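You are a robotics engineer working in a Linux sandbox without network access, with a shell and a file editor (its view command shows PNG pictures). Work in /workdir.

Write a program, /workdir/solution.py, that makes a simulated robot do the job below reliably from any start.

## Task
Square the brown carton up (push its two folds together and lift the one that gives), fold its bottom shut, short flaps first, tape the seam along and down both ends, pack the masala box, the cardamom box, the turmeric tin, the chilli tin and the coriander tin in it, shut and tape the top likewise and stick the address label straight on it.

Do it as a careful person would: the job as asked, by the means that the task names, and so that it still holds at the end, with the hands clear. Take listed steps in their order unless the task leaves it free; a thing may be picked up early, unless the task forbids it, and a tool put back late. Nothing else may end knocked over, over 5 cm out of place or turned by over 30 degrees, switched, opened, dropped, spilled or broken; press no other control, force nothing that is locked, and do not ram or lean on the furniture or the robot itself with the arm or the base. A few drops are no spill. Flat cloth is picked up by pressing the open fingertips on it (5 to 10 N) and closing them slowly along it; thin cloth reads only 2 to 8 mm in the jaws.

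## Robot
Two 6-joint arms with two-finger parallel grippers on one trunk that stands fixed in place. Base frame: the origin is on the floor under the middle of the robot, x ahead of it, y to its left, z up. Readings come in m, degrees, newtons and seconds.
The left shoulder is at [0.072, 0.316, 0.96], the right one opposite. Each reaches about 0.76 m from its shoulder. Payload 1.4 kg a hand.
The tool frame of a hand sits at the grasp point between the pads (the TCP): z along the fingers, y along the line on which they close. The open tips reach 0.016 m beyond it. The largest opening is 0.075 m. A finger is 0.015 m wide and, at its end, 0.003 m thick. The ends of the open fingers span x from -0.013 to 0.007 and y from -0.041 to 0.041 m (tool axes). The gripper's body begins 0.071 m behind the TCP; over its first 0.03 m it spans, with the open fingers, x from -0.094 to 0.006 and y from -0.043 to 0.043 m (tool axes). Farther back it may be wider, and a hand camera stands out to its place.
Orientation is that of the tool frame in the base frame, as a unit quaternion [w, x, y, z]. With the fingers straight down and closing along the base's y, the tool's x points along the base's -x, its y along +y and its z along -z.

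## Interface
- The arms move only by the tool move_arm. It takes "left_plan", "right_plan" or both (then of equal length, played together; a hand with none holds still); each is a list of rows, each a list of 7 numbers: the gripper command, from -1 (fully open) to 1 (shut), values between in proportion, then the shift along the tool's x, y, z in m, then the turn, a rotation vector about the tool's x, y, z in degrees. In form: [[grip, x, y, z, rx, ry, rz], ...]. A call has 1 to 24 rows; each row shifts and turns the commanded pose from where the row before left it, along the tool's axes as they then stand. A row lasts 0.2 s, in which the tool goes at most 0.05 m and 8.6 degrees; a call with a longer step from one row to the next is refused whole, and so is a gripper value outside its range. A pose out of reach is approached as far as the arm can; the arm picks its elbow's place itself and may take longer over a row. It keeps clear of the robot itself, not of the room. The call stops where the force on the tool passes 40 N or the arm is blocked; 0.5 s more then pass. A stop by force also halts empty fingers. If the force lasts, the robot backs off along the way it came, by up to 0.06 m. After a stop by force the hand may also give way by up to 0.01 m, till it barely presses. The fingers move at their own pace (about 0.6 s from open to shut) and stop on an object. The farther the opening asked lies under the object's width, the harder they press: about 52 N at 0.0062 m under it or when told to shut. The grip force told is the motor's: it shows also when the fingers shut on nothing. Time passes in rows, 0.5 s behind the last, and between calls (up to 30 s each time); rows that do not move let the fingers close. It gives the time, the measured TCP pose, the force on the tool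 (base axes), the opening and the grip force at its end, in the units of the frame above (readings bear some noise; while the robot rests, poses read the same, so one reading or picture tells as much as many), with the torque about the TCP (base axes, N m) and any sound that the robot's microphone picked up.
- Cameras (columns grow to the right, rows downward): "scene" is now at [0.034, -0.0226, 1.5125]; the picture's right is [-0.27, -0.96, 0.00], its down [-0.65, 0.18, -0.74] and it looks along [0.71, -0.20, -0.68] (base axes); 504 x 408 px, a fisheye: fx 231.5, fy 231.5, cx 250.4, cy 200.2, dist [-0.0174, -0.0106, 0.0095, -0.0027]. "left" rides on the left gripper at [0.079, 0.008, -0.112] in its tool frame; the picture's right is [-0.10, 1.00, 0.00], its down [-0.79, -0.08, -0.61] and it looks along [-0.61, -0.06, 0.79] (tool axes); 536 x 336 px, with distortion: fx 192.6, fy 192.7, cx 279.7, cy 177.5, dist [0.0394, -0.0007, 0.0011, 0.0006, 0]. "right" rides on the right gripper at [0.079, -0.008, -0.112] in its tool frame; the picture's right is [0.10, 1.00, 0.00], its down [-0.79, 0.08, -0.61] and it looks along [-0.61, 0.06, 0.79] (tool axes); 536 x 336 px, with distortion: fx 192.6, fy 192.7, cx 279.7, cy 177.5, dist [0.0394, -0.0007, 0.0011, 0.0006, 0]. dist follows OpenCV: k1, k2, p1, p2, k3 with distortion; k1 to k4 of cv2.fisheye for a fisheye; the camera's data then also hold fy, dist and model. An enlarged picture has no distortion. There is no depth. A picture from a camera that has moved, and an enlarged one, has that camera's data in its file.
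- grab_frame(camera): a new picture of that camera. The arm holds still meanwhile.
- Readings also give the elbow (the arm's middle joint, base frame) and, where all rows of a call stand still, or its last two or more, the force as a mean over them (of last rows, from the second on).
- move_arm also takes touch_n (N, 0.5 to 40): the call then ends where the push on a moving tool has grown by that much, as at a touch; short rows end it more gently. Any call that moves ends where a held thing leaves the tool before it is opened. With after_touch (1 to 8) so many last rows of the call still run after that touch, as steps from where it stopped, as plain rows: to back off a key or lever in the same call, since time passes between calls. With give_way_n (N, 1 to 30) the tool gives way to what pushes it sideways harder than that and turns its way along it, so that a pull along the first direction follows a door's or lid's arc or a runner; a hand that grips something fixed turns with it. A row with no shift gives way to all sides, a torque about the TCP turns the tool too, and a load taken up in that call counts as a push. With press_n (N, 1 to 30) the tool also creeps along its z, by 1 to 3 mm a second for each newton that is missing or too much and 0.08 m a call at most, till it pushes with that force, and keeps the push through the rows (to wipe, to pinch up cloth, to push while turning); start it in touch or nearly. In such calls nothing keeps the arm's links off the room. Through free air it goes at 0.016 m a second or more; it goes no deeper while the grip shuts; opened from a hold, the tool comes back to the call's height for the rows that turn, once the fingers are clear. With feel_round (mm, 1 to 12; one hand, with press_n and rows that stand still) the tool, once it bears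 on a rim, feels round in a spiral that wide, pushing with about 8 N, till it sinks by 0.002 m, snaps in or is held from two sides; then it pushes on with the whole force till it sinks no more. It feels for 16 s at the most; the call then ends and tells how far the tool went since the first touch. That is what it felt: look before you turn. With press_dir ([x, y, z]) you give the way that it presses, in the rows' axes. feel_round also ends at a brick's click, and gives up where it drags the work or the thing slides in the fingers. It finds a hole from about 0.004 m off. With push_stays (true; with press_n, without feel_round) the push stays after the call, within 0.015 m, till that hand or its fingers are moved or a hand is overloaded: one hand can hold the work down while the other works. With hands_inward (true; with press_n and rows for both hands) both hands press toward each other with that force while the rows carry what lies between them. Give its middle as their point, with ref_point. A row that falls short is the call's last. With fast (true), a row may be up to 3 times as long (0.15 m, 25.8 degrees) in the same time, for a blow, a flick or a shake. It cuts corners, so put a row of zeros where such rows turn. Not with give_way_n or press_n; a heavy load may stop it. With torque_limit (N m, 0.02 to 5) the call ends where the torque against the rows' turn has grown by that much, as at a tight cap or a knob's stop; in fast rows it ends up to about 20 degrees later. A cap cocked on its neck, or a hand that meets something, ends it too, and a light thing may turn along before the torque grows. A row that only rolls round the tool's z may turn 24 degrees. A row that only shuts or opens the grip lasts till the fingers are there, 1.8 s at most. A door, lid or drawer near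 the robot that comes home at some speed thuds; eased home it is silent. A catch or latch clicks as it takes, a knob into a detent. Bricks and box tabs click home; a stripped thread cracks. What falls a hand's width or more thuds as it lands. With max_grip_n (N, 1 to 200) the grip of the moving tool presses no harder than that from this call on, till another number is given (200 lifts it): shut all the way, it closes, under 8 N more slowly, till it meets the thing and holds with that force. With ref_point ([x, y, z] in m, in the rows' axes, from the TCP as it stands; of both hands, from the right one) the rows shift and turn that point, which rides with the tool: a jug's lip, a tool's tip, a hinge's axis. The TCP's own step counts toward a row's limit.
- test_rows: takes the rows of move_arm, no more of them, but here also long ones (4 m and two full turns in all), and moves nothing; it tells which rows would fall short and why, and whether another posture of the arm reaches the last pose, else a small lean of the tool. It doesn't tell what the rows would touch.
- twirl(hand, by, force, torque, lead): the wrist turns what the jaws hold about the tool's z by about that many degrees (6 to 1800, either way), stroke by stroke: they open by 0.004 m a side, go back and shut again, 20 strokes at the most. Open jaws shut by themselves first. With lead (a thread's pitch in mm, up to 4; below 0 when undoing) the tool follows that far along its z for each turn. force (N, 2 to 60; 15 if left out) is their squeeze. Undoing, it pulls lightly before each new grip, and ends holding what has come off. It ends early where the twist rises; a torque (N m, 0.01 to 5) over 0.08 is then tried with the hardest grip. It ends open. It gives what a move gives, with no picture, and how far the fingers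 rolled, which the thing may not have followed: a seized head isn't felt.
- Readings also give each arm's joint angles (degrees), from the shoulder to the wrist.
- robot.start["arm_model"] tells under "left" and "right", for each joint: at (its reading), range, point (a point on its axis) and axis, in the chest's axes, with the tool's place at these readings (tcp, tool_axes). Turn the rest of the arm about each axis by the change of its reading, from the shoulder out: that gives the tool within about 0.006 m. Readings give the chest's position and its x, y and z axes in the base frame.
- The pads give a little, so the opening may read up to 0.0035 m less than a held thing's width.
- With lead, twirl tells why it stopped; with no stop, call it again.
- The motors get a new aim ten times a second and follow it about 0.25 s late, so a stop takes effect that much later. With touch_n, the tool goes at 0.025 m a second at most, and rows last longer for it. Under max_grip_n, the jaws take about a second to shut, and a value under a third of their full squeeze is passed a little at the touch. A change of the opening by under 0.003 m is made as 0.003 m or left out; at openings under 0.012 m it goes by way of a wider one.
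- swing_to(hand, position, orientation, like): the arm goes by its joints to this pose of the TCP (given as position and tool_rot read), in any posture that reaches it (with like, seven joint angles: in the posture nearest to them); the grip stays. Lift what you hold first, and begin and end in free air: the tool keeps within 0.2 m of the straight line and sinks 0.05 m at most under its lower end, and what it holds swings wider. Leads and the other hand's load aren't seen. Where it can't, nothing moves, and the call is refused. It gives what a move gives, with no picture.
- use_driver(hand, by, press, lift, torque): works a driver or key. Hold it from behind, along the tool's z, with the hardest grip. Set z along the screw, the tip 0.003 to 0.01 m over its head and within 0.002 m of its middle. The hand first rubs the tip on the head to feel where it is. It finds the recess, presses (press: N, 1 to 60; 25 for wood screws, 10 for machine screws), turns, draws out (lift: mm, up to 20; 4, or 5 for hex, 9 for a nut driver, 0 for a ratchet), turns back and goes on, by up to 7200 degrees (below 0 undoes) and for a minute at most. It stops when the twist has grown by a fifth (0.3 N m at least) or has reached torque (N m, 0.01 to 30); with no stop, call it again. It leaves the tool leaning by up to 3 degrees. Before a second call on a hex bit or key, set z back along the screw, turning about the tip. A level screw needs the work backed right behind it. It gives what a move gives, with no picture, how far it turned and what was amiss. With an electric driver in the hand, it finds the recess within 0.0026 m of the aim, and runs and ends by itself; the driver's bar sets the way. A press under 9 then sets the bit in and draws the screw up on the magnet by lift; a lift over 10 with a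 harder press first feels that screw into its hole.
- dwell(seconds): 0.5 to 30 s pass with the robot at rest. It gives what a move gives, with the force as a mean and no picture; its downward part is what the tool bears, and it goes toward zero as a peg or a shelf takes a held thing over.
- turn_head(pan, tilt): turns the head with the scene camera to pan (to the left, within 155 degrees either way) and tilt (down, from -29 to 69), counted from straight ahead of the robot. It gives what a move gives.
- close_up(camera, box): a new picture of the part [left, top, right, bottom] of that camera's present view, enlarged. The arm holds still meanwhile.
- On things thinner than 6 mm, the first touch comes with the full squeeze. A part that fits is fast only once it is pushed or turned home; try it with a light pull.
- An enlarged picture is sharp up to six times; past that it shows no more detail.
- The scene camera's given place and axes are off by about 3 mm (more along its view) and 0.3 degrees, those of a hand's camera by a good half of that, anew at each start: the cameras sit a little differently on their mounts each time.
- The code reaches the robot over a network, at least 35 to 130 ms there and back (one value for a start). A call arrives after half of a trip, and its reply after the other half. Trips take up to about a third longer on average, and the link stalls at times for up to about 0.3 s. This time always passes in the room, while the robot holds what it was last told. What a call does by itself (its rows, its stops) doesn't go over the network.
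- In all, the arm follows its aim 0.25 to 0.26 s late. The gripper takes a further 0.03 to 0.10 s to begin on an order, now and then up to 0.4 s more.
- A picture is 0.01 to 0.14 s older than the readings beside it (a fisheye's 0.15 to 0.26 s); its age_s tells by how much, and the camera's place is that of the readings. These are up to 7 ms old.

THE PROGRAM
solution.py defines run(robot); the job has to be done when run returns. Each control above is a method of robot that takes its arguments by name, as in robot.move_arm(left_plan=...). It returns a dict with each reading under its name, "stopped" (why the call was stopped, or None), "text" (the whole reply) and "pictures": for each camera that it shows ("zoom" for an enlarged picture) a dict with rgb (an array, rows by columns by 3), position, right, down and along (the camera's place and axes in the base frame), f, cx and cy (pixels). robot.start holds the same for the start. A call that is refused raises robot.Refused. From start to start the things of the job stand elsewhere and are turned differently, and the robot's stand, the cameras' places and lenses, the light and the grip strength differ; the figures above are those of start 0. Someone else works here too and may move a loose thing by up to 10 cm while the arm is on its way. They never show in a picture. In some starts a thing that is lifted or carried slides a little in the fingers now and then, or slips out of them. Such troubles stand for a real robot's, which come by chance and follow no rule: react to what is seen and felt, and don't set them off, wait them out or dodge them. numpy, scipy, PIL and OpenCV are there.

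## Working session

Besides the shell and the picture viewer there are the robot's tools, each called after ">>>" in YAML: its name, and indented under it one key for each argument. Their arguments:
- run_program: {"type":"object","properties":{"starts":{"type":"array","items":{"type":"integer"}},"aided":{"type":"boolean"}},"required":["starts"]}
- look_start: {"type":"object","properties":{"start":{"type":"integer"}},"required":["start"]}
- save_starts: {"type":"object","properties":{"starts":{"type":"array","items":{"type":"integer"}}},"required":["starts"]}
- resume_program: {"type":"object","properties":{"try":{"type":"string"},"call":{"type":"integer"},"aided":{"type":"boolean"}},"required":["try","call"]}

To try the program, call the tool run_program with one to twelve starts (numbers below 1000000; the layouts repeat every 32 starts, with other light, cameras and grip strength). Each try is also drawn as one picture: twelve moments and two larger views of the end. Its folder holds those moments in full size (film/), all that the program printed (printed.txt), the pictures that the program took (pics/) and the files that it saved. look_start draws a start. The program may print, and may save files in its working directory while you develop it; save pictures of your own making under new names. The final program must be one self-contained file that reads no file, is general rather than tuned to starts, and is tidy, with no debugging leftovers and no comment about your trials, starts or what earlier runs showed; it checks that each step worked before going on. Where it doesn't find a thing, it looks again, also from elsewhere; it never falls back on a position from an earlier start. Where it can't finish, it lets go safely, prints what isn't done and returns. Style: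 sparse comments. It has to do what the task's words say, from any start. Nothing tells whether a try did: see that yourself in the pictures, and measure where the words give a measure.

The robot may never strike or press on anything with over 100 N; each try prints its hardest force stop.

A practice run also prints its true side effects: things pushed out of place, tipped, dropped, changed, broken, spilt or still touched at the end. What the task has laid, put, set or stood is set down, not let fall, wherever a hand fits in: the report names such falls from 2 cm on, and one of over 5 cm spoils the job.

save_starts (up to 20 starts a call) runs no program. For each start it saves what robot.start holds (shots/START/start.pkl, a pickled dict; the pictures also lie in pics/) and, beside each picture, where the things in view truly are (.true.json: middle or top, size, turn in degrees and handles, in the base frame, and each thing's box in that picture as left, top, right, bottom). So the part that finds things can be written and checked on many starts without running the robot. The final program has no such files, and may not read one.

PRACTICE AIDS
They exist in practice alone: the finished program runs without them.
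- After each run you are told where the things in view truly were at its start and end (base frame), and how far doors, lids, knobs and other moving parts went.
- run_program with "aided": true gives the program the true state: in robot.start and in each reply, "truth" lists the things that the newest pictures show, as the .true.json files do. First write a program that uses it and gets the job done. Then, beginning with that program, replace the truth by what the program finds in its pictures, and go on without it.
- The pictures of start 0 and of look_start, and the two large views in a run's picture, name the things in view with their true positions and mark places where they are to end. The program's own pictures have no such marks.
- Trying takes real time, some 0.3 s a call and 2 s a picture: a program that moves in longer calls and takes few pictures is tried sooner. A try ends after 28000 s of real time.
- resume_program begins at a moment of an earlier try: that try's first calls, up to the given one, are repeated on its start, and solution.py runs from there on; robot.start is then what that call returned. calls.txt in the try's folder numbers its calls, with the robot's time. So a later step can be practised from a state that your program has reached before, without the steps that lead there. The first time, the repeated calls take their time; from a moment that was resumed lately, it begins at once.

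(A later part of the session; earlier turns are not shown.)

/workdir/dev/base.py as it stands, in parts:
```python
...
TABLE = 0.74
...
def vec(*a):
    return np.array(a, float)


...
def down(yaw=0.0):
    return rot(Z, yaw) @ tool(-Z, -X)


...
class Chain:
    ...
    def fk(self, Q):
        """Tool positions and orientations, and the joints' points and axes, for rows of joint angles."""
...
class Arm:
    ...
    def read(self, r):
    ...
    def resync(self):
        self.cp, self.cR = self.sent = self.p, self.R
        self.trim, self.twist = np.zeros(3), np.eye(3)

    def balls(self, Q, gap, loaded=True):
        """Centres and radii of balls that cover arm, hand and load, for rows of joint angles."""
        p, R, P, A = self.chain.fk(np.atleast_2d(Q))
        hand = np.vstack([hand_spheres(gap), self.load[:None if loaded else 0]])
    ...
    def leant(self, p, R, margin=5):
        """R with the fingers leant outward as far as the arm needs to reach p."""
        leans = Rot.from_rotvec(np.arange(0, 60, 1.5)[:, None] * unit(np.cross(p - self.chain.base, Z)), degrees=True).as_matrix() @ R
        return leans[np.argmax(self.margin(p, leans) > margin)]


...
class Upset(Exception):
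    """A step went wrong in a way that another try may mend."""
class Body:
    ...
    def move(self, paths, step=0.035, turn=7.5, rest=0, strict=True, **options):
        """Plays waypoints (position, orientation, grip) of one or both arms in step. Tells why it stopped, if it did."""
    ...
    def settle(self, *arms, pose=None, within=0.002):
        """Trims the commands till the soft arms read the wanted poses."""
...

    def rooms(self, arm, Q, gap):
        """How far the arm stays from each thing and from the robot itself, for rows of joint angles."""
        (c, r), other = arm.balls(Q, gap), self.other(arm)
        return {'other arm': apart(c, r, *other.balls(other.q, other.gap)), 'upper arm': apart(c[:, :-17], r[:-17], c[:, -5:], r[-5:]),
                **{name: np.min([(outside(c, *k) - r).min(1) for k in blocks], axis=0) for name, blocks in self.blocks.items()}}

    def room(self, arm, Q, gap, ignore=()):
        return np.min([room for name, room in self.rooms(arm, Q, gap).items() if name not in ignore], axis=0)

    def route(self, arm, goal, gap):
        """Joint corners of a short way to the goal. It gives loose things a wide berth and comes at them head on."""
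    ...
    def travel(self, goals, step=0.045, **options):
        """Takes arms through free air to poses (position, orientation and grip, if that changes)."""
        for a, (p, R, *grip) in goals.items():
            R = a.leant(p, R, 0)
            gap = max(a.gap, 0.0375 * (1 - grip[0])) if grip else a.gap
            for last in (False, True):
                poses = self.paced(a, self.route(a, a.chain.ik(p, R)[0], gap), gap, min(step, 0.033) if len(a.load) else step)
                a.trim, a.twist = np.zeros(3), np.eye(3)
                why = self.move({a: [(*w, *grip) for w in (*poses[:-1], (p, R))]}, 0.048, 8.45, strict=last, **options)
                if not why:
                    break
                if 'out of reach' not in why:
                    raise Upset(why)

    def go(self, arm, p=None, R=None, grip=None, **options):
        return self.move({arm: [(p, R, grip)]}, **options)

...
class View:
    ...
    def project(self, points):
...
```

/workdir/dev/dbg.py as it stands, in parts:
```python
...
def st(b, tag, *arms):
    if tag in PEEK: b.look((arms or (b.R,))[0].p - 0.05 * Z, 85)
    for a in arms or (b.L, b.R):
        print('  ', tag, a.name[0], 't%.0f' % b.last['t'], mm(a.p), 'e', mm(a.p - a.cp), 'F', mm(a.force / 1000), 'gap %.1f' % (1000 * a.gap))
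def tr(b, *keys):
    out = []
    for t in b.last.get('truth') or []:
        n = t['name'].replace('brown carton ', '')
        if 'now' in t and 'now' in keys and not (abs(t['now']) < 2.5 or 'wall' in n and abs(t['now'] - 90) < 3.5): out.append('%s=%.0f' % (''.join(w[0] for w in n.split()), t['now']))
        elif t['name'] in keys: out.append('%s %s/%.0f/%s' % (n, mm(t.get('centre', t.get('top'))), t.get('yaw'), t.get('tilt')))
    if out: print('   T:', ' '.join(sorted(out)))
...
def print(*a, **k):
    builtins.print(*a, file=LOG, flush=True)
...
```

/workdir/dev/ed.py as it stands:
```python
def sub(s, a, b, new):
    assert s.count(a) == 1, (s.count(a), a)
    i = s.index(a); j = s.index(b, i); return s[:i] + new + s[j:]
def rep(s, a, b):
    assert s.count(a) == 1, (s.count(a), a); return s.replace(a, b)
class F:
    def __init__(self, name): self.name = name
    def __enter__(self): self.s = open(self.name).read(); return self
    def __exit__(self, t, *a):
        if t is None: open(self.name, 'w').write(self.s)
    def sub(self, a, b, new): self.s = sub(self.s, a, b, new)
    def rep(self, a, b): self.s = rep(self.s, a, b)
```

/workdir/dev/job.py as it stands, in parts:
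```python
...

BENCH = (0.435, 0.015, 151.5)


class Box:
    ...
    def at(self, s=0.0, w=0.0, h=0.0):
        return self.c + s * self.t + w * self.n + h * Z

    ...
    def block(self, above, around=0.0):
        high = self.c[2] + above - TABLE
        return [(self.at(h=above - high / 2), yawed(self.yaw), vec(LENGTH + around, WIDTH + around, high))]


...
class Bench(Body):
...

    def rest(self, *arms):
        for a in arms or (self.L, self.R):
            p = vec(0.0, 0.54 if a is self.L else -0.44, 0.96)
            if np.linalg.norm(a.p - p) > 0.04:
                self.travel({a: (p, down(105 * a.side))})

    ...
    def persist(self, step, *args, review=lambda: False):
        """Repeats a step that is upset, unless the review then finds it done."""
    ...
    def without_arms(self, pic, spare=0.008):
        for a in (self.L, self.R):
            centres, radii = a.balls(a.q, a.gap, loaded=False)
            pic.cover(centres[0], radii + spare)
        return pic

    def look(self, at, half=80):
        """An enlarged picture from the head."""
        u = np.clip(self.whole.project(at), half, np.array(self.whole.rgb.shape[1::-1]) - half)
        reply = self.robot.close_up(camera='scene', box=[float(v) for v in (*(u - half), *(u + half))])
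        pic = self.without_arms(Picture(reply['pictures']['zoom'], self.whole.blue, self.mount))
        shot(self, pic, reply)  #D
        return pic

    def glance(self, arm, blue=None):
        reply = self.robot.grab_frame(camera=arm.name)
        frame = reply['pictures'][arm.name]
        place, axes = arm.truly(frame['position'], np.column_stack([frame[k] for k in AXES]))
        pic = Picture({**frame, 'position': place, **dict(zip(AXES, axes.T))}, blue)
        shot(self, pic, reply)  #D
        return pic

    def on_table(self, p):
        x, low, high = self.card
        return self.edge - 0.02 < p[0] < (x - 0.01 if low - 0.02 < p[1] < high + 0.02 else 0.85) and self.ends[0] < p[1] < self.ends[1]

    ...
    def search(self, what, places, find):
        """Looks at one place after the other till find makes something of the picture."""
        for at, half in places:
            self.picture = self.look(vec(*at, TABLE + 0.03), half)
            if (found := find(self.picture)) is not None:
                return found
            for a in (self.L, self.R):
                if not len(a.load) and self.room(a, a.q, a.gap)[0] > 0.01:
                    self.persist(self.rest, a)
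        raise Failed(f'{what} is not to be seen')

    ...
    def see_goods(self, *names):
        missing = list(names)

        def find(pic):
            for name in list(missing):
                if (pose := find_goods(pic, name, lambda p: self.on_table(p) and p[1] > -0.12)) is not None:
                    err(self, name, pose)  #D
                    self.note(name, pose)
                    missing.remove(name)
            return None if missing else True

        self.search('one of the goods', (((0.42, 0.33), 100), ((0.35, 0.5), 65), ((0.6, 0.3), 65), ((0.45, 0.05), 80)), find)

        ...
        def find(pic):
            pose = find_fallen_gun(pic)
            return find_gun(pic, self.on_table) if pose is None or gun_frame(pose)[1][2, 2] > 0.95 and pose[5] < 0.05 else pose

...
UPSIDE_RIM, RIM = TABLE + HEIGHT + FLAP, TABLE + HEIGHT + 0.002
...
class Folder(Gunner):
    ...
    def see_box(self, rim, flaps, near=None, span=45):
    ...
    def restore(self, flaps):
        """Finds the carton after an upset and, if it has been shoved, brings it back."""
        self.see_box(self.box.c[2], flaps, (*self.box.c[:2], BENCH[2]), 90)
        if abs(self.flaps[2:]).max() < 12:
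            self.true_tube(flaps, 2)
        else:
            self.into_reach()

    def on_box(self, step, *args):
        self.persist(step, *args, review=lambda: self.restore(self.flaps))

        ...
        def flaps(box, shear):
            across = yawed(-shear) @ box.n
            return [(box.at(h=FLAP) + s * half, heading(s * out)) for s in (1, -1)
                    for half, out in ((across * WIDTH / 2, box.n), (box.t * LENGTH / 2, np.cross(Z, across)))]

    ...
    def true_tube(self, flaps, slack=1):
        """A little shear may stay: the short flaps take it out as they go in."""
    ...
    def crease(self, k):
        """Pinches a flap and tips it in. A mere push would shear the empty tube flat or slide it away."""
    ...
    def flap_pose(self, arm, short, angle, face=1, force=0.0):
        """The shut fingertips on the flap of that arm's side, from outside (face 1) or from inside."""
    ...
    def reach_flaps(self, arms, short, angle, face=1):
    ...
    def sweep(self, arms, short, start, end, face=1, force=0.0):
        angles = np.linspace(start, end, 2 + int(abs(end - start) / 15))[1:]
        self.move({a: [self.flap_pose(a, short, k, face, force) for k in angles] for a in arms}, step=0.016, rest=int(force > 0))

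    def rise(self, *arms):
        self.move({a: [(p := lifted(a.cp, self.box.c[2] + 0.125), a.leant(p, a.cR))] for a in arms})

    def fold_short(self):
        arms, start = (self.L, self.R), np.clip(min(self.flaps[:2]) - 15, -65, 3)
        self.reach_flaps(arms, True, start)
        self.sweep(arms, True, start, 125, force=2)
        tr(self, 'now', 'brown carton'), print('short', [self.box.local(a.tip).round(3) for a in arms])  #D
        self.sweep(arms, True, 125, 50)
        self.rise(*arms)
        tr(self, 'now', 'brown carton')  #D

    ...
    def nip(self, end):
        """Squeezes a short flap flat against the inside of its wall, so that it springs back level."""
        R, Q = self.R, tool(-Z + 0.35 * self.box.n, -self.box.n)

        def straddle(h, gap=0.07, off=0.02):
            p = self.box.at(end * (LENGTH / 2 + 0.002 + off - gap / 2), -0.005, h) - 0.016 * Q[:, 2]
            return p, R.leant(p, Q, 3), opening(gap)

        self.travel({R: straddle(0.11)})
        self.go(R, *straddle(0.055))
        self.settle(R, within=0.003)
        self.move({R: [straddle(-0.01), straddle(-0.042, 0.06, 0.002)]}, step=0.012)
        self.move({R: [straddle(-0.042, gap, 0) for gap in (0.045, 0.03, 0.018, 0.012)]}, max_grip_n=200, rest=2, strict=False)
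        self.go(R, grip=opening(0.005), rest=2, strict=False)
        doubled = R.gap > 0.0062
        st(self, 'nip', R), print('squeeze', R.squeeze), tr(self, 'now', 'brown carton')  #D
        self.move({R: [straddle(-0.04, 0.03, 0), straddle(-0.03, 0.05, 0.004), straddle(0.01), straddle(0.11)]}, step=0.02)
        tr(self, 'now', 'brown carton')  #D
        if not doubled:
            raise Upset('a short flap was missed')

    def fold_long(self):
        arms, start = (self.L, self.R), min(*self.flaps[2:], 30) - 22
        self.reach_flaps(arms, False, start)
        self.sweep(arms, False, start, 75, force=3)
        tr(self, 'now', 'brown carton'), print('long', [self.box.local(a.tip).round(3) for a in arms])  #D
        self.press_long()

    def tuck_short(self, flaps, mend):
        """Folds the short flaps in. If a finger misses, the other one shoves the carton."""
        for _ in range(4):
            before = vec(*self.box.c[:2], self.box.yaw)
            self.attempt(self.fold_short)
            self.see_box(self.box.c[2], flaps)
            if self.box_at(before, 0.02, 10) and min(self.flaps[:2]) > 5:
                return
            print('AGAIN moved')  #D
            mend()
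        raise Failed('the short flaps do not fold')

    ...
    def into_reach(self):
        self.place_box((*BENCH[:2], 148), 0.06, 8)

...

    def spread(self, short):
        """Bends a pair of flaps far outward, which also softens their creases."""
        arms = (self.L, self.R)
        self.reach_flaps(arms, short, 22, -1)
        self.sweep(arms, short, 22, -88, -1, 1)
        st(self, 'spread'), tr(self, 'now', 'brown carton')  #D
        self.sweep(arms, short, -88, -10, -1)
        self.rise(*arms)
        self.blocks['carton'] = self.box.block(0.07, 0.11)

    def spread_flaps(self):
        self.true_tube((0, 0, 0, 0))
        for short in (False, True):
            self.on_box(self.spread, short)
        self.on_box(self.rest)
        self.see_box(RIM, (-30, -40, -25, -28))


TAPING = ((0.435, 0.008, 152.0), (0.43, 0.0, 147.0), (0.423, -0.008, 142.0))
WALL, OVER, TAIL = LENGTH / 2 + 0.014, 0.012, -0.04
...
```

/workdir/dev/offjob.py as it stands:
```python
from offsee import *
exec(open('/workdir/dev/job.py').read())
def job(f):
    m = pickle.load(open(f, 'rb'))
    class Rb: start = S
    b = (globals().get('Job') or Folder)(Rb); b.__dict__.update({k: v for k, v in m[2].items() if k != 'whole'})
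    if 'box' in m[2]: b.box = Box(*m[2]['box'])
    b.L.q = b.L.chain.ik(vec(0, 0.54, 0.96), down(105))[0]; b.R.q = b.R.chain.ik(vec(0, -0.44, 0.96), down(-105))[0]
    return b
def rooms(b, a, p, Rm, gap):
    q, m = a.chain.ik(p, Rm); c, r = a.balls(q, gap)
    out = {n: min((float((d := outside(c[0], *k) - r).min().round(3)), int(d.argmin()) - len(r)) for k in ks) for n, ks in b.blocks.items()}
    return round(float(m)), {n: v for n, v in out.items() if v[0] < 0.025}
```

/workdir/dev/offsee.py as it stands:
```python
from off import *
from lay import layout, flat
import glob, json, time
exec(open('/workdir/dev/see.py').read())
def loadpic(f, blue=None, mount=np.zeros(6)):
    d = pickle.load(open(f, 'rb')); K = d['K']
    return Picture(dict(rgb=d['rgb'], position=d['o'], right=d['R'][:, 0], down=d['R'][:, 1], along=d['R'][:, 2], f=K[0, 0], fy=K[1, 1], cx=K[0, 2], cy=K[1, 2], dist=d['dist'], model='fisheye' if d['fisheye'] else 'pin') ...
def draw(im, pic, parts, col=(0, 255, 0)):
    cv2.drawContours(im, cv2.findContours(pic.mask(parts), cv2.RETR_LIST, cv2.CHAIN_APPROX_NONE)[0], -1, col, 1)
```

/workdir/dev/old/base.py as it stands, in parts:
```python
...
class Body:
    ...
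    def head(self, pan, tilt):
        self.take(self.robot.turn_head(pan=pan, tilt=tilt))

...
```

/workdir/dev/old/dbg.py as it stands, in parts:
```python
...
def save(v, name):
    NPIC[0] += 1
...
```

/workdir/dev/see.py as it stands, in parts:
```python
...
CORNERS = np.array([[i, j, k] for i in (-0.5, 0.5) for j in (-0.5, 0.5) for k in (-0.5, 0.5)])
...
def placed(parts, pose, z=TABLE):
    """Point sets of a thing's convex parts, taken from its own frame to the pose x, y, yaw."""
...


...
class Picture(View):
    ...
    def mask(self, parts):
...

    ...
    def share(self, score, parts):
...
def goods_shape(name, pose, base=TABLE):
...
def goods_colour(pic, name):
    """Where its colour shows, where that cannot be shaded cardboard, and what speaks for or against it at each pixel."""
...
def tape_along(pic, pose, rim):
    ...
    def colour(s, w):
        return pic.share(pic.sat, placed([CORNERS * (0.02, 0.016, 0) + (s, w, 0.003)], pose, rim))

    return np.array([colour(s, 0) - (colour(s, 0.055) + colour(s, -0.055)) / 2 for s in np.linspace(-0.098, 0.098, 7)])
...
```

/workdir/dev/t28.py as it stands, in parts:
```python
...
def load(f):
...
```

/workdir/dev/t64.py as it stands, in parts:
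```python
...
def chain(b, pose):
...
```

View /tmp/m.png

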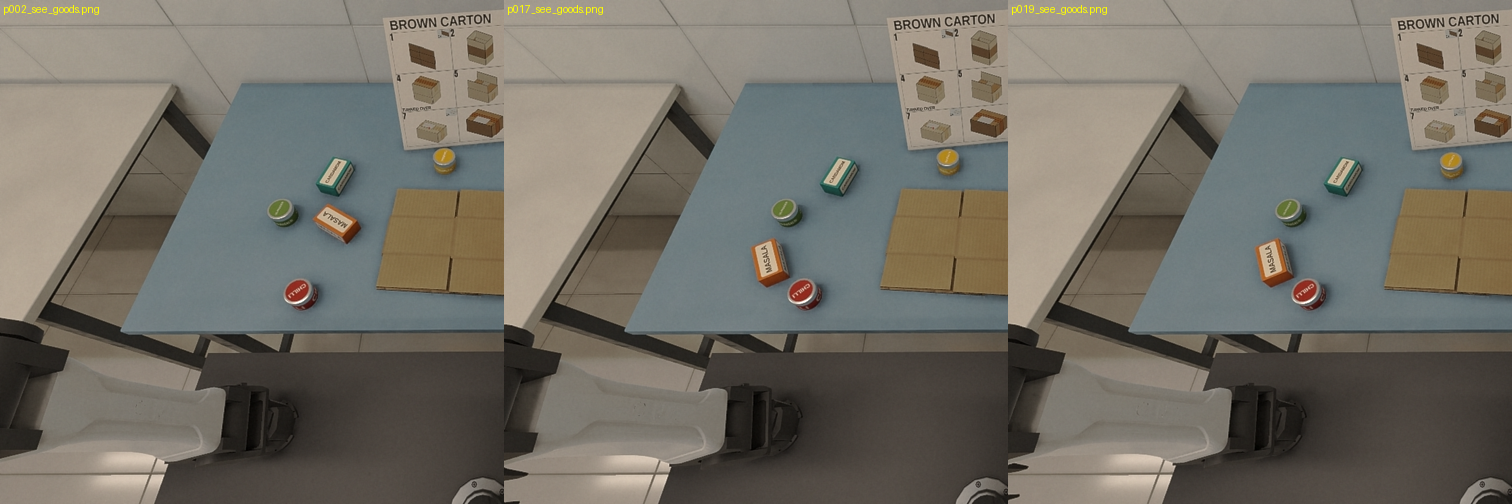

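```bash
cd /workdir/dev; cat t28.py | head -30; sed -n 13,62p see.py; sed -n 91,135p see.py; cat > t80.py <<'EOF'
exec(open('t28.py').read().split('if __name__')[0]) if False else None
EOF
```

```text
from offjob import *
from PIL import Image
def load(f):
    d = pickle.load(open(f + '.pkl', 'rb')); K = d['K']
    p = Picture(dict(rgb=np.array(Image.open(f + '.png')), position=d['o'], right=d['R'][:, 0], down=d['R'][:, 1], along=d['R'][:, 2], f=K[0, 0], fy=K[1, 1], cx=K[0, 2], cy=K[1, 2], dist=d['dist'], model='fisheye' if d['fisheye'] else 'pin'), d['blue'])
    p.free = np.unpackbits(d['free'])[:p.free.size].reshape(p.free.shape).astype(np.float32); p.truth = d['truth']
    return p
if __name__ == '__main__':
  ims = []
  for f in sorted(glob.glob('/workdir/runs/068*/p*_see_box.png')):
    whole = load(f.rsplit('/', 1)[0] + '/p001_stages'); pic = load(f[:-4])
    x, low, high = find_table(whole)[3]
    m = whole.mask([CORNERS * (0.12, high - low, 0.3) + (x + 0.06, (low + high) / 2, TABLE + 0.15)]) & (whole.card() > 0.1)
    m[whole.on_plane(np.stack(np.meshgrid(np.arange(504), np.arange(408)), -1), TABLE)[..., 0] < x] = 0
    pic.ignore(whole, cv2.dilate(m, np.ones((3, 3), np.uint8)))
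    t0 = time.time(); pose = find_box(pic, vec(*BENCH), UPSIDE_RIM, (0, 0, 0, 0)); print(f, pose, time.time() - t0)
    im = (pic.rgb * (0.5 + 0.5 * pic.free[..., None])).astype(np.uint8)
    if pose is not None: draw(im, pic, box_shape(pose, UPSIDE_RIM))
    ims.append(im)
  Image.fromarray(np.hstack(ims)).save('/tmp/a.png')

def placed(parts, pose, z=TABLE):
    """Point sets of a thing's convex parts, taken from its own frame to the pose x, y, yaw."""
    return [p @ yawed(pose[2]).T + (pose[0], pose[1], z) for p in parts]


def summit(worth, guesses, steps, rounds=5, keep=1):
    """Climbs from the best few guesses, in steps that are halved each round."""
    moves = np.diag(steps)[np.array(steps) > 0]
    moves = [*moves, *(0.7 * (a + s * b) for i, a in enumerate(moves[:4]) for b in moves[:i] for s in (-1, 1))]

    def climb(best, x, size):
        for _ in range(12):
            before = best
            for d in (s * size * m for m in moves for s in (-1, 1)):
                if (g := worth(x + d)) > best:
                    best, x = g, x + d
            if best == before:
                break
        return best, x

    found = [(worth(g), g) for g in np.array(guesses, float)]
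    for k in range(rounds):
        found = [climb(*f, 0.5 ** k) for f in sorted(found, key=lambda f: -f[0])[:max(keep // 4 ** k, 1)]]
    return found[0][1]


class Picture(View):
    """A view whose colours are balanced on the table's blue."""

    def __init__(self, pic, blue=None, mount=np.zeros(6)):
        super().__init__(pic)
        self.o, self.R = self.o + mount[:3], Rot.from_rotvec(mount[3:]).as_matrix() @ self.R
        self.blue = self.table_colour() if blue is None else blue
        rgb = (cv2.GaussianBlur(self.rgb, (0, 0), 0.7) * (BLUE / self.blue)).astype(np.float32)
        self.hue, self.sat, self.val = cv2.split(cv2.cvtColor(rgb / 255, cv2.COLOR_RGB2HSV))
        r, g, b = cv2.split(np.log(rgb + 4))
        self.warm = r - b
        tint = np.log(BLUE + 4)
        off = np.hypot(r - b - tint[0] + tint[2], 1.5 * (g - b - tint[1] + tint[2]))
        self.table = (np.clip(1.9 - off / 0.11, 0, 1) * (self.val > 0.14)).astype(np.float32)
        self.free = np.ones(self.val.shape, np.float32)

    def cover(self, centres, radii):
        """Leaves out of all fits what these balls hide."""
        for c, r in zip(centres, radii):
            if (c - self.o) @ self.R[:, 2] > 0.02:
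                rim = self.project(c + 2 * r * (RING[::2] * (1, 1, 0)) @ tool(c - self.o, self.R[:, 1]).T)
                cv2.fillConvexPoly(self.free, np.clip(rim, -5000, 5000).astype(np.int32), 0)

        mask = np.zeros(self.rgb.shape[:2], np.uint8)
        for part in parts:
            self.paint(mask, part, 1)
        return mask

    def total(self, score, parts):
        mask = self.mask(parts)
        return cv2.mean(score, mask)[0] * cv2.countNonZero(mask)

    def share(self, score, parts):
        return cv2.mean(score.astype(np.float32), self.mask(parts) & (self.free > 0))[0]

    def fit(self, score, shape, *search):
        """The parameters whose outline takes in the most score."""
        score = score.astype(np.float32) * self.free
        return summit(lambda x: self.total(score, shape(x)), *search)

    def blobs(self, mask, z, join=5):
        """Area in square metres and place of each patch of the mask, if it lies level at height z; the largest first."""
        grown = cv2.dilate(mask.astype(np.uint8), np.ones((join, join), np.uint8))
        count, index = cv2.connectedComponents(grown)
        found = []
        for k in np.flatnonzero(np.bincount(index[mask], minlength=count) > 12):
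            uv = np.argwhere((index == k) & mask)[:, ::-1]
            p = self.on_plane(uv.mean(0), z)
            if self.rays(uv.mean(0))[2] < 0:
                d = p - self.o
                found.append((len(uv) * (d @ self.R[:, 2]) ** 3 / self.K[0, 0] ** 2 / -d[2], p))
        return sorted(found, key=lambda k: -k[0])


PLATE = (0.156, -0.0745, 0.412, -0.409, 0.89)


def find_mount(pic):
    """The head camera's error in place and turn, from the edges of the robot's own base plate."""
    front, back, left, right, z = PLATE
    marks = [((x, y, z), d) for x, d in ((front, X), (back, -X)) for y in np.linspace(-0.39, 0.39, 36) if x > 0 or abs(y) > 0.12]
    marks += [((x, y, z), d) for y, d in ((left, Y), (right, -Y)) for x in np.linspace(-0.066, 0.148, 28)]
    at, out = (np.array(m) for m in zip(*(m for m in marks if pic.free[tuple(pic.project(m[0]).astype(int)[::-1])])))
    k = np.arange(-0.022, 0.0221, 0.0005)
    uv = pic.project(at[:, None] + k[:, None] * out[:, None]).astype(np.float32)
    line = cv2.remap(pic.rgb.astype(np.float32).sum(2), uv, None, cv2.INTER_LINEAR)
    rise = np.clip(line[:, 12:] - line[:, :-12], 0.01, None) ** 4
    rays = at + out * (rise @ k[6:-6] / rise.sum(1))[:, None] - pic.o
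```

```bash
cd /workdir/dev; cat offjob.py | head -20; cat > t80.py <<'EOF'
from t28 import *
ims=[]
for f in ('p002_see_goods','p016_pick','p018_pick'):
    pic = load('/workdir/runs/133_start116/'+f)
    t=[t for t in pic.truth if t['name']=='turmeric tin'][0]; c=np.array(t['centre'])
    own,sure,score=goods_colour(pic,'turmeric tin')
    m=pic.mask(goods_shape('turmeric tin',vec(*c[:2],0)))>0
    print(f,c,np.percentile(pic.hue[m],(10,30,50,70,90)).round(),np.percentile(pic.sat[m],(10,30,50,70,90)).round(2), own[m].mean(), score[m].mean(), pic.blue)
    u=pic.project(c).astype(int); r=40
    sl=np.s_[max(u[1]-r,0):max(u[1]-r,0)+2*r,u[0]-r:u[0]+r]
    ims.append(np.vstack([cv2.resize(k[sl],(320,320),interpolation=cv2.INTER_NEAREST) for k in (pic.rgb,np.dstack([(score*60+128).clip(0,255).astype(np.uint8)]*3))]))
Image.fromarray(np.hstack(ims)).save('/tmp/a.png')
EOF
python3 t80.py
```

```text
from offsee import *
exec(open('/workdir/dev/job.py').read())
def job(f):
    m = pickle.load(open(f, 'rb'))
    class Rb: start = S
    b = (globals().get('Job') or Folder)(Rb); b.__dict__.update({k: v for k, v in m[2].items() if k != 'whole'})
    if 'box' in m[2]: b.box = Box(*m[2]['box'])
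    b.L.q = b.L.chain.ik(vec(0, 0.54, 0.96), down(105))[0]; b.R.q = b.R.chain.ik(vec(0, -0.44, 0.96), down(-105))[0]
    return b
def rooms(b, a, p, Rm, gap):
    q, m = a.chain.ik(p, Rm); c, r = a.balls(q, gap)
    out = {n: min((float((d := outside(c[0], *k) - r).min().round(3)), int(d.argmin()) - len(r)) for k in ks) for n, ks in b.blocks.items()}
    return round(float(m)), {n: v for n, v in out.items() if v[0] < 0.025}
p002_see_goods [0.633 0.09  0.76 ] [ 41.  43.  44.  47. 200.] [0.05 0.17 0.4  0.55 0.78] 0.2768166089965398 0.6239427935757439 [ 99. 115. 119.]
p016_pick [0.633 0.09  0.76 ] [ 43.  48.  49. 205. 208.] [0.06 0.21 0.32 0.72 0.87] 0.3866377685638899 0.7261157870506098 [ 98. 113. 118.]
p018_pick [0.63 0.09 0.76] [ 41.  46.  48. 204. 208.] [0.08 0.25 0.37 0.77 0.9 ] 0.4296461976413176 0.7433535156799946 [ 92. 108. 114.]
```

View /tmp/a.png

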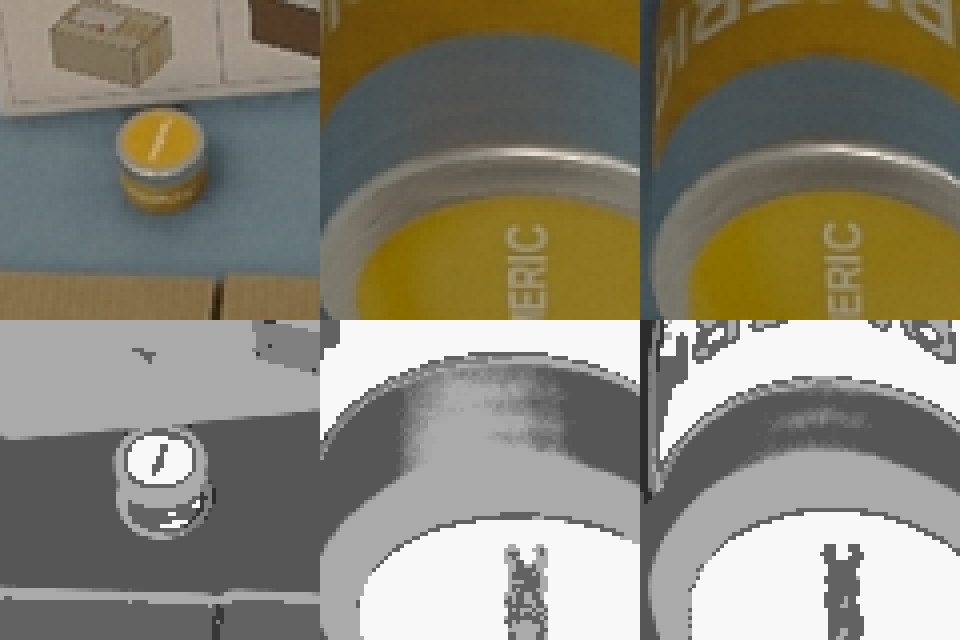

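```bash
cd /workdir/dev; python3 - <<'EOF'
from ed import *
with F('see.py') as f:
    f.rep("""        return pic.share(pic.sat, placed([CORNERS * (0.02, 0.016, 0) + (s, w, 0.003)], pose, rim))
""","""        return cv2.mean(pic.sat, pic.mask(placed([CORNERS * (0.02, 0.016, 0) + (s, w, 0.003)], pose, rim)))[0]
""")
with F('base.py') as f:
    f.rep("""        self.cp, self.cR = self.sent = self.p, self.R
        self.trim, self.twist = np.zeros(3), np.eye(3)
""","""        self.cp, self.cR = self.sent = self.p, self.R
        self.untrim()

    def untrim(self):
        self.trim, self.twist = np.zeros(3), np.eye(3)
""")
    f.rep("                a.trim, a.twist = np.zeros(3), np.eye(3)\n","                a.untrim()\n")
with F('job.py') as f:
    f.rep("""    def rest(self, *arms):
""","""    def rooms(self, arm, Q, gap):
        \"\"\"What is carried is kept over the table.\"\"\"
        rooms = super().rooms(arm, Q, gap)
        if arm.put_back:
            p, R, _, _ = arm.chain.fk(np.atleast_2d(Q))
            rooms['brink'] = (p + R @ np.median(arm.load[:, :3], axis=0))[:, 0] - self.edge
        return rooms

    def rest(self, *arms):
""")
    f.rep("""    def on_table(self, p):
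""","""    def peer(self, at):
        \"\"\"A picture from the left hand, for what the carton hides from the head.\"\"\"
        p = vec(at[0] - 0.17, at[1] + 0.12, 0.98)
        self.persist(self.travel, {self.L: (p, self.L.leant(p, down(-35)), -1)})
        self.go(self.L, rest=2)
        return self.without_arms(self.glance(self.L), 0.002)

    def on_table(self, p):
""")
    f.rep("""            self.picture = self.look(vec(*at, TABLE + 0.03), half)
""","""            self.picture = self.look(vec(*at, TABLE + 0.03), half) if half else self.peer(at)
""")
    f.rep("""        def find(pic):
            for name in list(missing):
""","""        def find(pic):
            middle, axes, size = self.blocks['card'][0]
            pic.table = np.maximum(pic.table, pic.mask([middle + CORNERS * size @ axes.T]) & (pic.sat < 0.3))
            for name in list(missing):
""")
    f.rep("""        self.search('one of the goods', (((0.42, 0.33), 100), ((0.35, 0.5), 65), ((0.6, 0.3), 65), ((0.45, 0.05), 80)), find)""",
"""        self.search('one of the goods', GOODS_LOOKS, find)""")
    f.rep("""BENCH = (0.435, 0.015, 151.5)
""","""BENCH = (0.435, 0.015, 151.5)
GOODS_LOOKS = (((0.42, 0.33), 100), ((0.35, 0.5), 65), ((0.6, 0.3), 65), ((0.45, 0.05), 80), ((0.55, 0.18), None), ((0.62, 0.1), None))
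""")
    f.rep("np.clip(min(self.flaps[:2]) - 15, -65, 3)","np.clip(min(self.flaps[:2]) - 22, -65, 3)")
    f.rep("min(self.flaps[:2]) > 5:","self.flaps[0] > -8 and self.flaps[1] > 20:")
    f.rep("""        self.sweep(arms, short, 22, -88, -1, 1)
        st(self, 'spread'), tr(self, 'now', 'brown carton')  #D
""","""        self.sweep(arms, short, 22, -85, -1, 1)
        self.settle(*arms, within=0.008)
        st(self, 'spread'), tr(self, 'now', 'brown carton')  #D
        for a in arms:
            a.untrim()
""")
    f.rep("self.sweep(arms, short, -88, -10, -1)","self.sweep(arms, short, -85, -10, -1)")
    f.rep("self.see_box(RIM, (-30, -40, -25, -28))","self.see_box(RIM, (-35, -35, -38, -38))")
    f.rep("""        self.into_reach()
        if self.flaps[2] > 30:
            return self.fold_long()
""","""        if -20 < self.flaps[2] <= 30:
            self.spread(False)
            self.rest()
            self.see_box(RIM, (65, 65, -38, -38))
        self.into_reach()
        if self.flaps[2] > 30:
            return self.fold_long()
""")
    f.rep("def straddle(h, gap=0.07, off=0.02):","def straddle(h, gap=0.075, off=0.026):")
    f.rep("""        self.move({R: [straddle(-0.01), straddle(-0.042, 0.06, 0.002)]}, step=0.012)
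""","""        for way in ((-0.014,), (-0.028, 0.066, 0.013), (-0.042, 0.06, 0.002)):
            self.go(R, *straddle(*way), step=0.012)
            st(self, 'astride', R)  #D
            if np.linalg.norm((R.p - R.cp) * (1, 1, 2)) > 0.03:
                self.go(R, *straddle(0.11), step=0.012)
                raise Upset('the fingers have caught on the rim')
""")
EOF
./upto shut_top
```

```text
(no output)
```

>>> resume_program:
  try: "133_start111"
  call: 349
  aided: true

```text
start 111: the program ran to its end; ended at 1197 s after 180 calls; force stops 0; side effects: none; picture: runs/134_start111/film.png
truly, at the start (base frame, m): brown carton middle [0.431, 0.067, 0.742], turned -58.0 degrees; masala box middle [0.636, 0.187, 0.758], turned -135.0 degrees; brown carton inside top [0.394, 0.043, 0.818], turned -58.0 degrees; cardamom box middle [0.438, 0.385, 0.758], turned -70.0 degrees; turmeric tin middle [0.299, 0.347, 0.76], turned -52.0 degrees; chilli tin middle [0.423, 0.284, 0.76], turned -41.0 degrees; coriander tin middle [0.345, 0.448, 0.76], turned 140.0 degrees; address label middle [0.458, -0.487, 0.815], turned -112.0 degrees; brown carton left bottom flap middle [0.341, 0.051, 0.748], turned to 0.0 degrees (shut 90.0, open 0.0); brown carton front bottom flap middle [0.356, 0.02, 0.742], turned to 0.0 degrees (shut 90.0, open 0.0); brown carton back bottom flap middle [0.436, -0.107, 0.751], turned to 0.0 degrees (shut 90.0, open 0.0); brown carton left wall middle [0.413, 0.096, 0.748], turned to 2.0 degrees (shut 90.0, open 0.0); brown carton back wall middle [0.511, -0.06, 0.751], turned to 178.0 degrees (shut 90.0, open 0.0); brown carton left top flap middle [0.485, 0.142, 0.748], turned to 0.0 degrees (shut 90.0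, open 0.0); brown carton front top flap middle [0.507, 0.114, 0.742], turned to 0.0 degrees (shut 90.0, open 0.0); brown carton back top flap middle [0.586, -0.013, 0.751], turned to 0.0 degrees (shut 90.0, open 0.0)
truly, at the end (base frame, m): brown carton middle [0.481, 0.078, 0.792], turned -35.0 degrees; cardamom box middle [0.503, 0.014, 0.765], turned -35.0 degrees; coriander tin middle [0.418, 0.033, 0.767], turned 76.0 degrees; address label middle [0.458, -0.487, 0.815], turned -112.0 degrees
truly, parts that move: brown carton left bottom flap turns from 90 (shut) to 0 (open) degrees: 0 at the start, 0 to 172 on the way, 90 at the end; brown carton front bottom flap turns from 90 (shut) to 0 (open) degrees: 0 at the start, -4 to 90.5 on the way, 90.2 at the end; brown carton back bottom flap turns from 90 (shut) to 0 (open) degrees: 0 at the start, -26 to 90.5 on the way, 90.2 at the end; brown carton left wall turns from 90 (shut) to 0 (open) degrees: 2 at the start, 2 to 135 on the way, 87.5 at the end; brown carton back wall turns from 90 (shut) to 0 (open) degrees: 178 at the start, 45 to 178 on the way, 92.5 at the end; brown carton left top flap turns from 90 (shut) to 0 (open) degrees: 0 at the start, -44.3 to 113.2 on the way, 88.7 at the end; brown carton front top flap turns from 90 (shut) to 0 (open) degrees: 0 at the start, -91.1 to 90.3 on the way, 52.4 at the end; brown carton back top flap turns from 90 (shut) to 0 (open) degrees: 0 at the start, -88 to 90.3 on the way, 44.9 at the end
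```

```bash
cd /workdir; ./lg1 134 111 . 150 | grep -v '^slot\|^hover\|^ grip\|^held\|^ put\|reached' | sed 's/gap 0.0//g; s/[blrf]bf=[0-9]* //g; s/,792//g; s/\/90//g; s/  */ /g'
```

```text
resumed after turn_over 0.0008
 spread l t835 506,149,857 e 3,4,-6 F 6,-2,3 
 spread r t835 360,-99,859 e -2,-5,-6 F 3,2,4 
 T: bc 472,92/-31 btf=-88 ftf=-91 lbf=94
 spread l t857 281,104,866 e -1,-2,1 F 0,-1,1 
 spread r t857 560,-86,862 e -1,0,-1 F -3,0,0 
 T: bc 391,136/-36 btf=-45 ftf=-47 ltf=-20
seen box 349,73 145,0,-22,-29,-37,-48 err 3,-1 1.0 90
== spread_flaps @376 t=876 cpu=10
 inside masala box 1,0,3 0 3
seen box 349,69 145,0,-22,-29,-37,-48 err 3,0 0.1 90
 inside cardamom box -3,0,2 -1 3
seen box 351,71 145,0,-22,-29,-39,-48 err 3,0 0.3 90
 inside turmeric tin 3,5,2 -65 1
seen box 352,58 142,0,-22,-28,-38,-47 err 4,-2 0.6 90
 inside chilli tin 7,-1,2 -3 0
seen box 356,60 143,0,-22,-28,-38,-47 err 4,-1 0.9 90
 inside coriander tin 3,0,1 -70 7
seen box 354,62 143,0,-24,-26,-39,-47 err 3,-2 0.3 90
== pack @477 t=1057 cpu=23
 TIGHT route left [ 0.027 -0.05 -0.05 ] steer_box
 TIGHT route right [ 0.022 -0.023 -0.023] steer_box
 pinch l t1072 393,138,823 e 18,14,-11 F 8,14,2 
 pinch r t1072 313,-10,826 e -15,-7,-9 F -10,-17,5 
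 T: bc 396,125/-37
 steered l t1075 478,94,823 e 24,15,-10 F 1,9,0 
 steered r t1075 401,-59,826 e -8,-4,-7 F -11,-6,1 
 T: bc 481,82,793/-35
seen box 435,15 148,0,-24,-26,-39,-47 err -1,-1 1.0 90
seen box 439,16 147,0,-19,-26,-27,-37 err 3,0 0.2 90
 T: bc 478,81/-33 btf=-35 ltf=113 rtf=114
short [([ 0.054, -0.011, -0.022]), ([-0.067, -0.009, -0.022])]
 T: bc 478,81/-33 btf=-35 ftf=-30 ltf=58 rtf=59
seen box 438,16 147,0,20,48,-27,-37 err 1,0 0.0 90
 raised l t1140 482,90,902 e 8,11,-9 F 8,8,2 
 raised r t1140 392,-53,904 e -10,-10,-14 F -7,-9,1 
 T: bc 479,80/-34 ltf=58 rtf=59
 T: bc 479,80/-34 btf=-17 ftf=-17 ltf=92 rtf=87
 long l t1161 476,40,891 e -3,1,3 F 0,4,4 
 long r t1161 466,-40,860 e 0,-4,5 F -1,0,4 
 T: bc 480,79/-34 btf=-17 ftf=54 ltf=93 rtf=87
 shut l t1165 471,30,855 e -2,-13,19 F 0,4,16 
 shut r t1165 468,-37,975 e 2,-1,-4 F 0,0,-2 
 T: bc 480,78/-35 btf=-17 ftf=90 ltf=90 rtf=90
 shut l t1182 471,30,855 e -2,-13,19 F -5,4,15 
 shut r t1182 416,-12,856 e 16,19,18 F 2,1,7 
 T: bc 480,78/-35 btf=90 ftf=90 ltf=90 rtf=90
seen box 438,13 145,0,90,90,56,44 err 1,-2 0.5 90
== shut_top @529 t=1197 cpu=35
```

```bash
cd /workdir/dev; python3 - <<'EOF'
from ed import *
with F('job.py') as f:
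    f.sub("    def spread(self, short):","TAPING = ",'''    def bend_out(self, arms, short, start):
        """Bending a flap far also softens its crease."""
        self.sweep(arms, short, start, -72, -1, 1)
        self.settle(*arms, within=0.008)
        st(self, 'spread'), tr(self, 'now', 'brown carton')  #D
        for a in arms:
            a.untrim()
        self.sweep(arms, short, -72, -10, -1)

    def spread_long(self):
        arms = (self.L, self.R)
        self.reach_flaps(arms, False, 22, -1)
        self.bend_out(arms, False, 22)
        self.rise(*arms)
        self.blocks['carton'] = self.box.block(0.07, 0.11)

    def spread_short(self):
        """One by one, while a fingertip inside the other end keeps the carton from sliding."""
        def stop(arm, inside):
            p, R, _ = self.flap_pose(arm, True, 0, -1)
            return p - 0.07 * Z - inside * arm.side * self.box.t, R

        arms = (self.L, self.R)
        self.reach_flaps(arms, True, 22, -1)
        for a, b in (arms, arms[::-1]):
            self.move({a: [self.flap_pose(a, True, 0, -1)], b: [stop(b, 0.04), stop(b, 0.005 + 0.005 * b.side)]}, step=0.016)
            st(self, 'stop'), tr(self, 'now', 'brown carton')  #D
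            self.bend_out((a,), True, 0)
        self.rise(*arms)

    def spread_flaps(self):
        self.true_tube((0, 0, 0, 0))
        for step in (self.spread_long, self.spread_short, self.rest):
            self.on_box(step)
        self.see_box(RIM, (-35, -35, -35, -35))


''')
    f.rep("""            self.spread(False)
            self.rest()
            self.see_box(RIM, (65, 65, -38, -38))""","""            self.spread_long()
            self.rest()
            self.see_box(RIM, (65, 65, -35, -35))""")
EOF
grep -n "^TAPING" -B4 job.py; ./upto shut_top
```

```text
1320-            self.on_box(step)
1321-        self.see_box(RIM, (-35, -35, -35, -35))
1322-
1323-
1324:TAPING = ((0.435, 0.008, 152.0), (0.43, 0.0, 147.0), (0.423, -0.008, 142.0))
```

>>> resume_program:
  try: "133_start111"
  call: 349
  aided: true

```text
start 111: the program ran to its end; ended at 1168 s after 172 calls; force stops 0; side effects: none; picture: runs/135_start111/film.png
truly, at the start (base frame, m): brown carton middle [0.431, 0.067, 0.742], turned -58.0 degrees; masala box middle [0.636, 0.187, 0.758], turned -135.0 degrees; brown carton inside top [0.394, 0.043, 0.818], turned -58.0 degrees; cardamom box middle [0.438, 0.385, 0.758], turned -70.0 degrees; turmeric tin middle [0.299, 0.347, 0.76], turned -52.0 degrees; chilli tin middle [0.423, 0.284, 0.76], turned -41.0 degrees; coriander tin middle [0.345, 0.448, 0.76], turned 140.0 degrees; address label middle [0.458, -0.487, 0.815], turned -112.0 degrees; brown carton left bottom flap middle [0.341, 0.051, 0.748], turned to 0.0 degrees (shut 90.0, open 0.0); brown carton front bottom flap middle [0.356, 0.02, 0.742], turned to 0.0 degrees (shut 90.0, open 0.0); brown carton back bottom flap middle [0.436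, -0.107, 0.751], turned to 0.0 degrees (shut 90.0, open 0.0); brown carton left wall middle [0.413, 0.096, 0.748], turned to 2.0 degrees (shut 90.0, open 0.0); brown carton back wall middle [0.511, -0.06, 0.751], turned to 178.0 degrees (shut 90.0, open 0.0); brown carton left top flap middle [0.485, 0.142, 0.748], turned to 0.0 degrees (shut 90.0, open 0.0); brown carton front top flap middle [0.507, 0.114, 0.742], turned to 0.0 degrees (shut 90.0, open 0.0); brown carton back top flap middle [0.586, -0.013, 0.751], turned to 0.0 degrees (shut 90.0, open 0.0)
truly, at the end (base frame, m): brown carton middle [0.505, 0.046, 0.792], turned -38.0 degrees; cardamom box middle [0.519, -0.015, 0.765], turned -36.0 degrees; coriander tin middle [0.435, 0.003, 0.767], turned 72.0 degrees; address label middle [0.458, -0.487, 0.815], turned -112.0 degrees
truly, parts that move: brown carton left bottom flap turns from 90 (shut) to 0 (open) degrees: 0 at the start, 0 to 94.2 on the way, 90 at the end; brown carton front bottom flap turns from 90 (shut) to 0 (open) degrees: 0 at the start, 0 to 90.4 on the way, 90.2 at the end; brown carton back bottom flap turns from 90 (shut) to 0 (open) degrees: 0 at the start, 0 to 90.4 on the way, 90.2 at the end; brown carton left wall turns from 90 (shut) to 0 (open) degrees: 2 at the start, 2 to 87.5 on the way, 87.5 at the end; brown carton back wall turns from 90 (shut) to 0 (open) degrees: 178 at the start, 92.5 to 178 on the way, 92.5 at the end; brown carton left top flap turns from 90 (shut) to 0 (open) degrees: 0 at the start, -68.8 to 111 on the way, 88.7 at the end; brown carton front top flap turns from 90 (shut) to 0 (open) degrees: 0 at the start, -64.7 to 90.3 on the way, 52.8 at the end; brown carton back top flap turns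 from 90 (shut) to 0 (open) degrees: 0 at the start, -78.1 to 88.9 on the way, 44.4 at the end
```

```bash
cd /workdir; cat > lg2 <<'EOF'
#!/bin/bash
# compact log
/workdir/lg1 $1 $2 "${3:-.}" 2000 | grep -v "${5:-^slot\|^hover\|^ grip\|^held\|^ put\|reached}" | sed 's/gap 0.0//g; s/[blrf]bf=9[0-9]* *//g; s/,792//g; s/\/90//g; s/  */ /g' | head -${4:-60}
EOF
chmod +x lg2; ./lg2 135 111 . 70
```

```text
resumed after turn_over 0.0008
 spread l t837 502,141,874 e 0,-1,0 F 0,-4,8 
 spread r t837 360,-97,872 e -3,-5,-5 F 2,1,1 
 T: bc 475,95/-31 btf=-78 ftf=-65 rtf=-5
 stop l t855 343,66,912 e 8,-6,2 F 4,-3,1 
 stop r t855 515,-45,840 e 1,6,0 F -7,0,1 
 T: bc 479,96/-29 btf=-40 ltf=-9 rtf=-17
 spread l t858 287,105,875 e 3,1,-2 F 2,-3,3 
 spread r t858 515,-46,840 e 1,4,0 F -4,-1,0 
 T: bc 470,112,795/-26 btf=-40 ltf=-69 rtf=-13
 stop l t862 345,71,838 e 2,4,-3 F 3,-1,0 
 stop r t862 519,-46,905 e 5,4,-5 F 1,-1,-2 
 T: bc 464,112/-27 btf=-40 ltf=-34 rtf=-8
 spread l t867 367,55,853 e 23,-12,13 F 7,-4,-1 
 spread r t867 561,-81,875 e 1,3,0 F -5,5,5 
 T: bc 490,95,798/-25 btf=-40 ltf=-48 rtf=-26
seen box 448,22 156,0,-37,-8,-38,-35 err 1,-7 0.5 90
== spread_flaps @382 t=886 cpu=9
 TIGHT route left [ 0.027 -0.006 -0.006] pack_one
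 inside masala box 10,2,4 1 4
seen box 456,8 153,0,-37,-6,-39,-35 err 0,-7 0.9 90
 TIGHT route left [ 0.027 -0.008 -0.008] pack_one
 inside cardamom box 3,-5,1 -2 2
seen box 460,10 152,0,-36,-6,-36,-36 err 0,-6 0.6 90
 TIGHT route left [ 0.027 -0.006 -0.006] pack_one
 inside turmeric tin 4,7,2 -64 0
seen box 460,-9 147,0,-36,-6,-36,-36 err -1,-5 0.0 90
 TIGHT route left [ 0.027 -0.007 -0.007] pack_one
 inside chilli tin 7,-3,2 -6 0
seen box 461,-11 146,0,-36,-6,-38,-36 err -1,-5 0.3 90
 TIGHT route left [ 0.027 -0.006 -0.006] pack_one
 inside coriander tin 0,-6,2 -69 8
seen box 461,-11 146,0,-36,-6,-38,-36 err -1,-5 0.3 90
== pack @480 t=1062 cpu=21
 T: bc 501,62/-34 btf=-40 ltf=111 rtf=116
short [([ 0.054, -0.014, -0.02 ]), ([-0.067, -0.008, -0.022])]
 T: bc 501,62/-34 btf=-40 ftf=-33 ltf=56 rtf=60
seen box 457,-7 147,0,11,45,-38,-36 err -2,-5 0.8 90
 raised l t1112 503,66,905 e 10,10,-5 F 3,11,3 gap 0.5
 raised r t1112 410,-76,909 e -11,-10,-8 F -8,-9,2 
 T: bc 502,54/-36 ltf=56 rtf=60
 T: bc 502,54/-36 btf=-19 ftf=-12 ltf=91 rtf=85
 long l t1133 495,18,891 e -3,2,4 F 3,5,5 gap 0.9
 long r t1133 485,-63,860 e 0,-4,6 F -2,-1,5 
 T: bc 504,49/-37 btf=-19 ftf=51 ltf=92 rtf=86
 shut l t1137 490,7,856 e -1,-14,21 F -6,4,14 gap 0.2
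 shut r t1137 485,-60,976 e 1,-1,-2 F 0,0,-2 
 T: bc 505,46/-38 btf=-19 ftf=90 ltf=90 rtf=90
 shut l t1153 490,6,856 e -1,-14,21 F 1,3,15 gap 0.2
 shut r t1153 436,-36,857 e 17,17,19 F 2,1,7 
 T: bc 505,46/-38 btf=89 ftf=90 ltf=90 rtf=90
seen box 459,-16 142,0,90,90,54,42 err 1,-2 0.3 90
== shut_top @521 t=1168 cpu=30
```

```bash
cd /workdir/dev; python3 - <<'EOF'
from ed import *
with F('job.py') as f:
    f.sub("    def bend_out(self, arms, short, start):","    def spread_flaps(self):",'''    def bend_out(self, arms, short, start):
        """Bending a flap far also softens its crease."""
        self.sweep(arms, short, start, -77, -1, 1)
        self.settle(*arms, within=0.008)
        st(self, 'spread'), tr(self, 'now', 'brown carton')  #D
        for a in arms:
            a.untrim()
        self.sweep(arms, short, -77, -10, -1)

    def spread_long(self):
        arms = (self.L, self.R)
        self.reach_flaps(arms, False, 22, -1)
        self.bend_out(arms, False, 22)
        self.rise(*arms)
        self.blocks['carton'] = self.box.block(0.07, 0.11)

    def spread_short(self):
        """The right flap gives way first. Its finger then holds the carton by the wall while the left flap is bent on."""
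        L, R = arms = self.L, self.R
        self.reach_flaps(arms, True, 22, -1)
        self.sweep(arms, True, 22, -88, -1, 1)
        st(self, 'spread'), tr(self, 'now', 'brown carton')  #D
        self.sweep(arms, True, -88, 0, -1)
        tr(self, 'now', 'brown carton')  #D
        self.move({R: [(R.cp + s * self.box.t + h * Z,) for s, h in ((0.07, 0), (0.07, -0.07), (0, -0.07))]}, step=0.016)
        self.bend_out((L,), True, 0)
        self.rise(*arms)

''')
EOF
./upto spread_flaps
```

```text
(no output)
```

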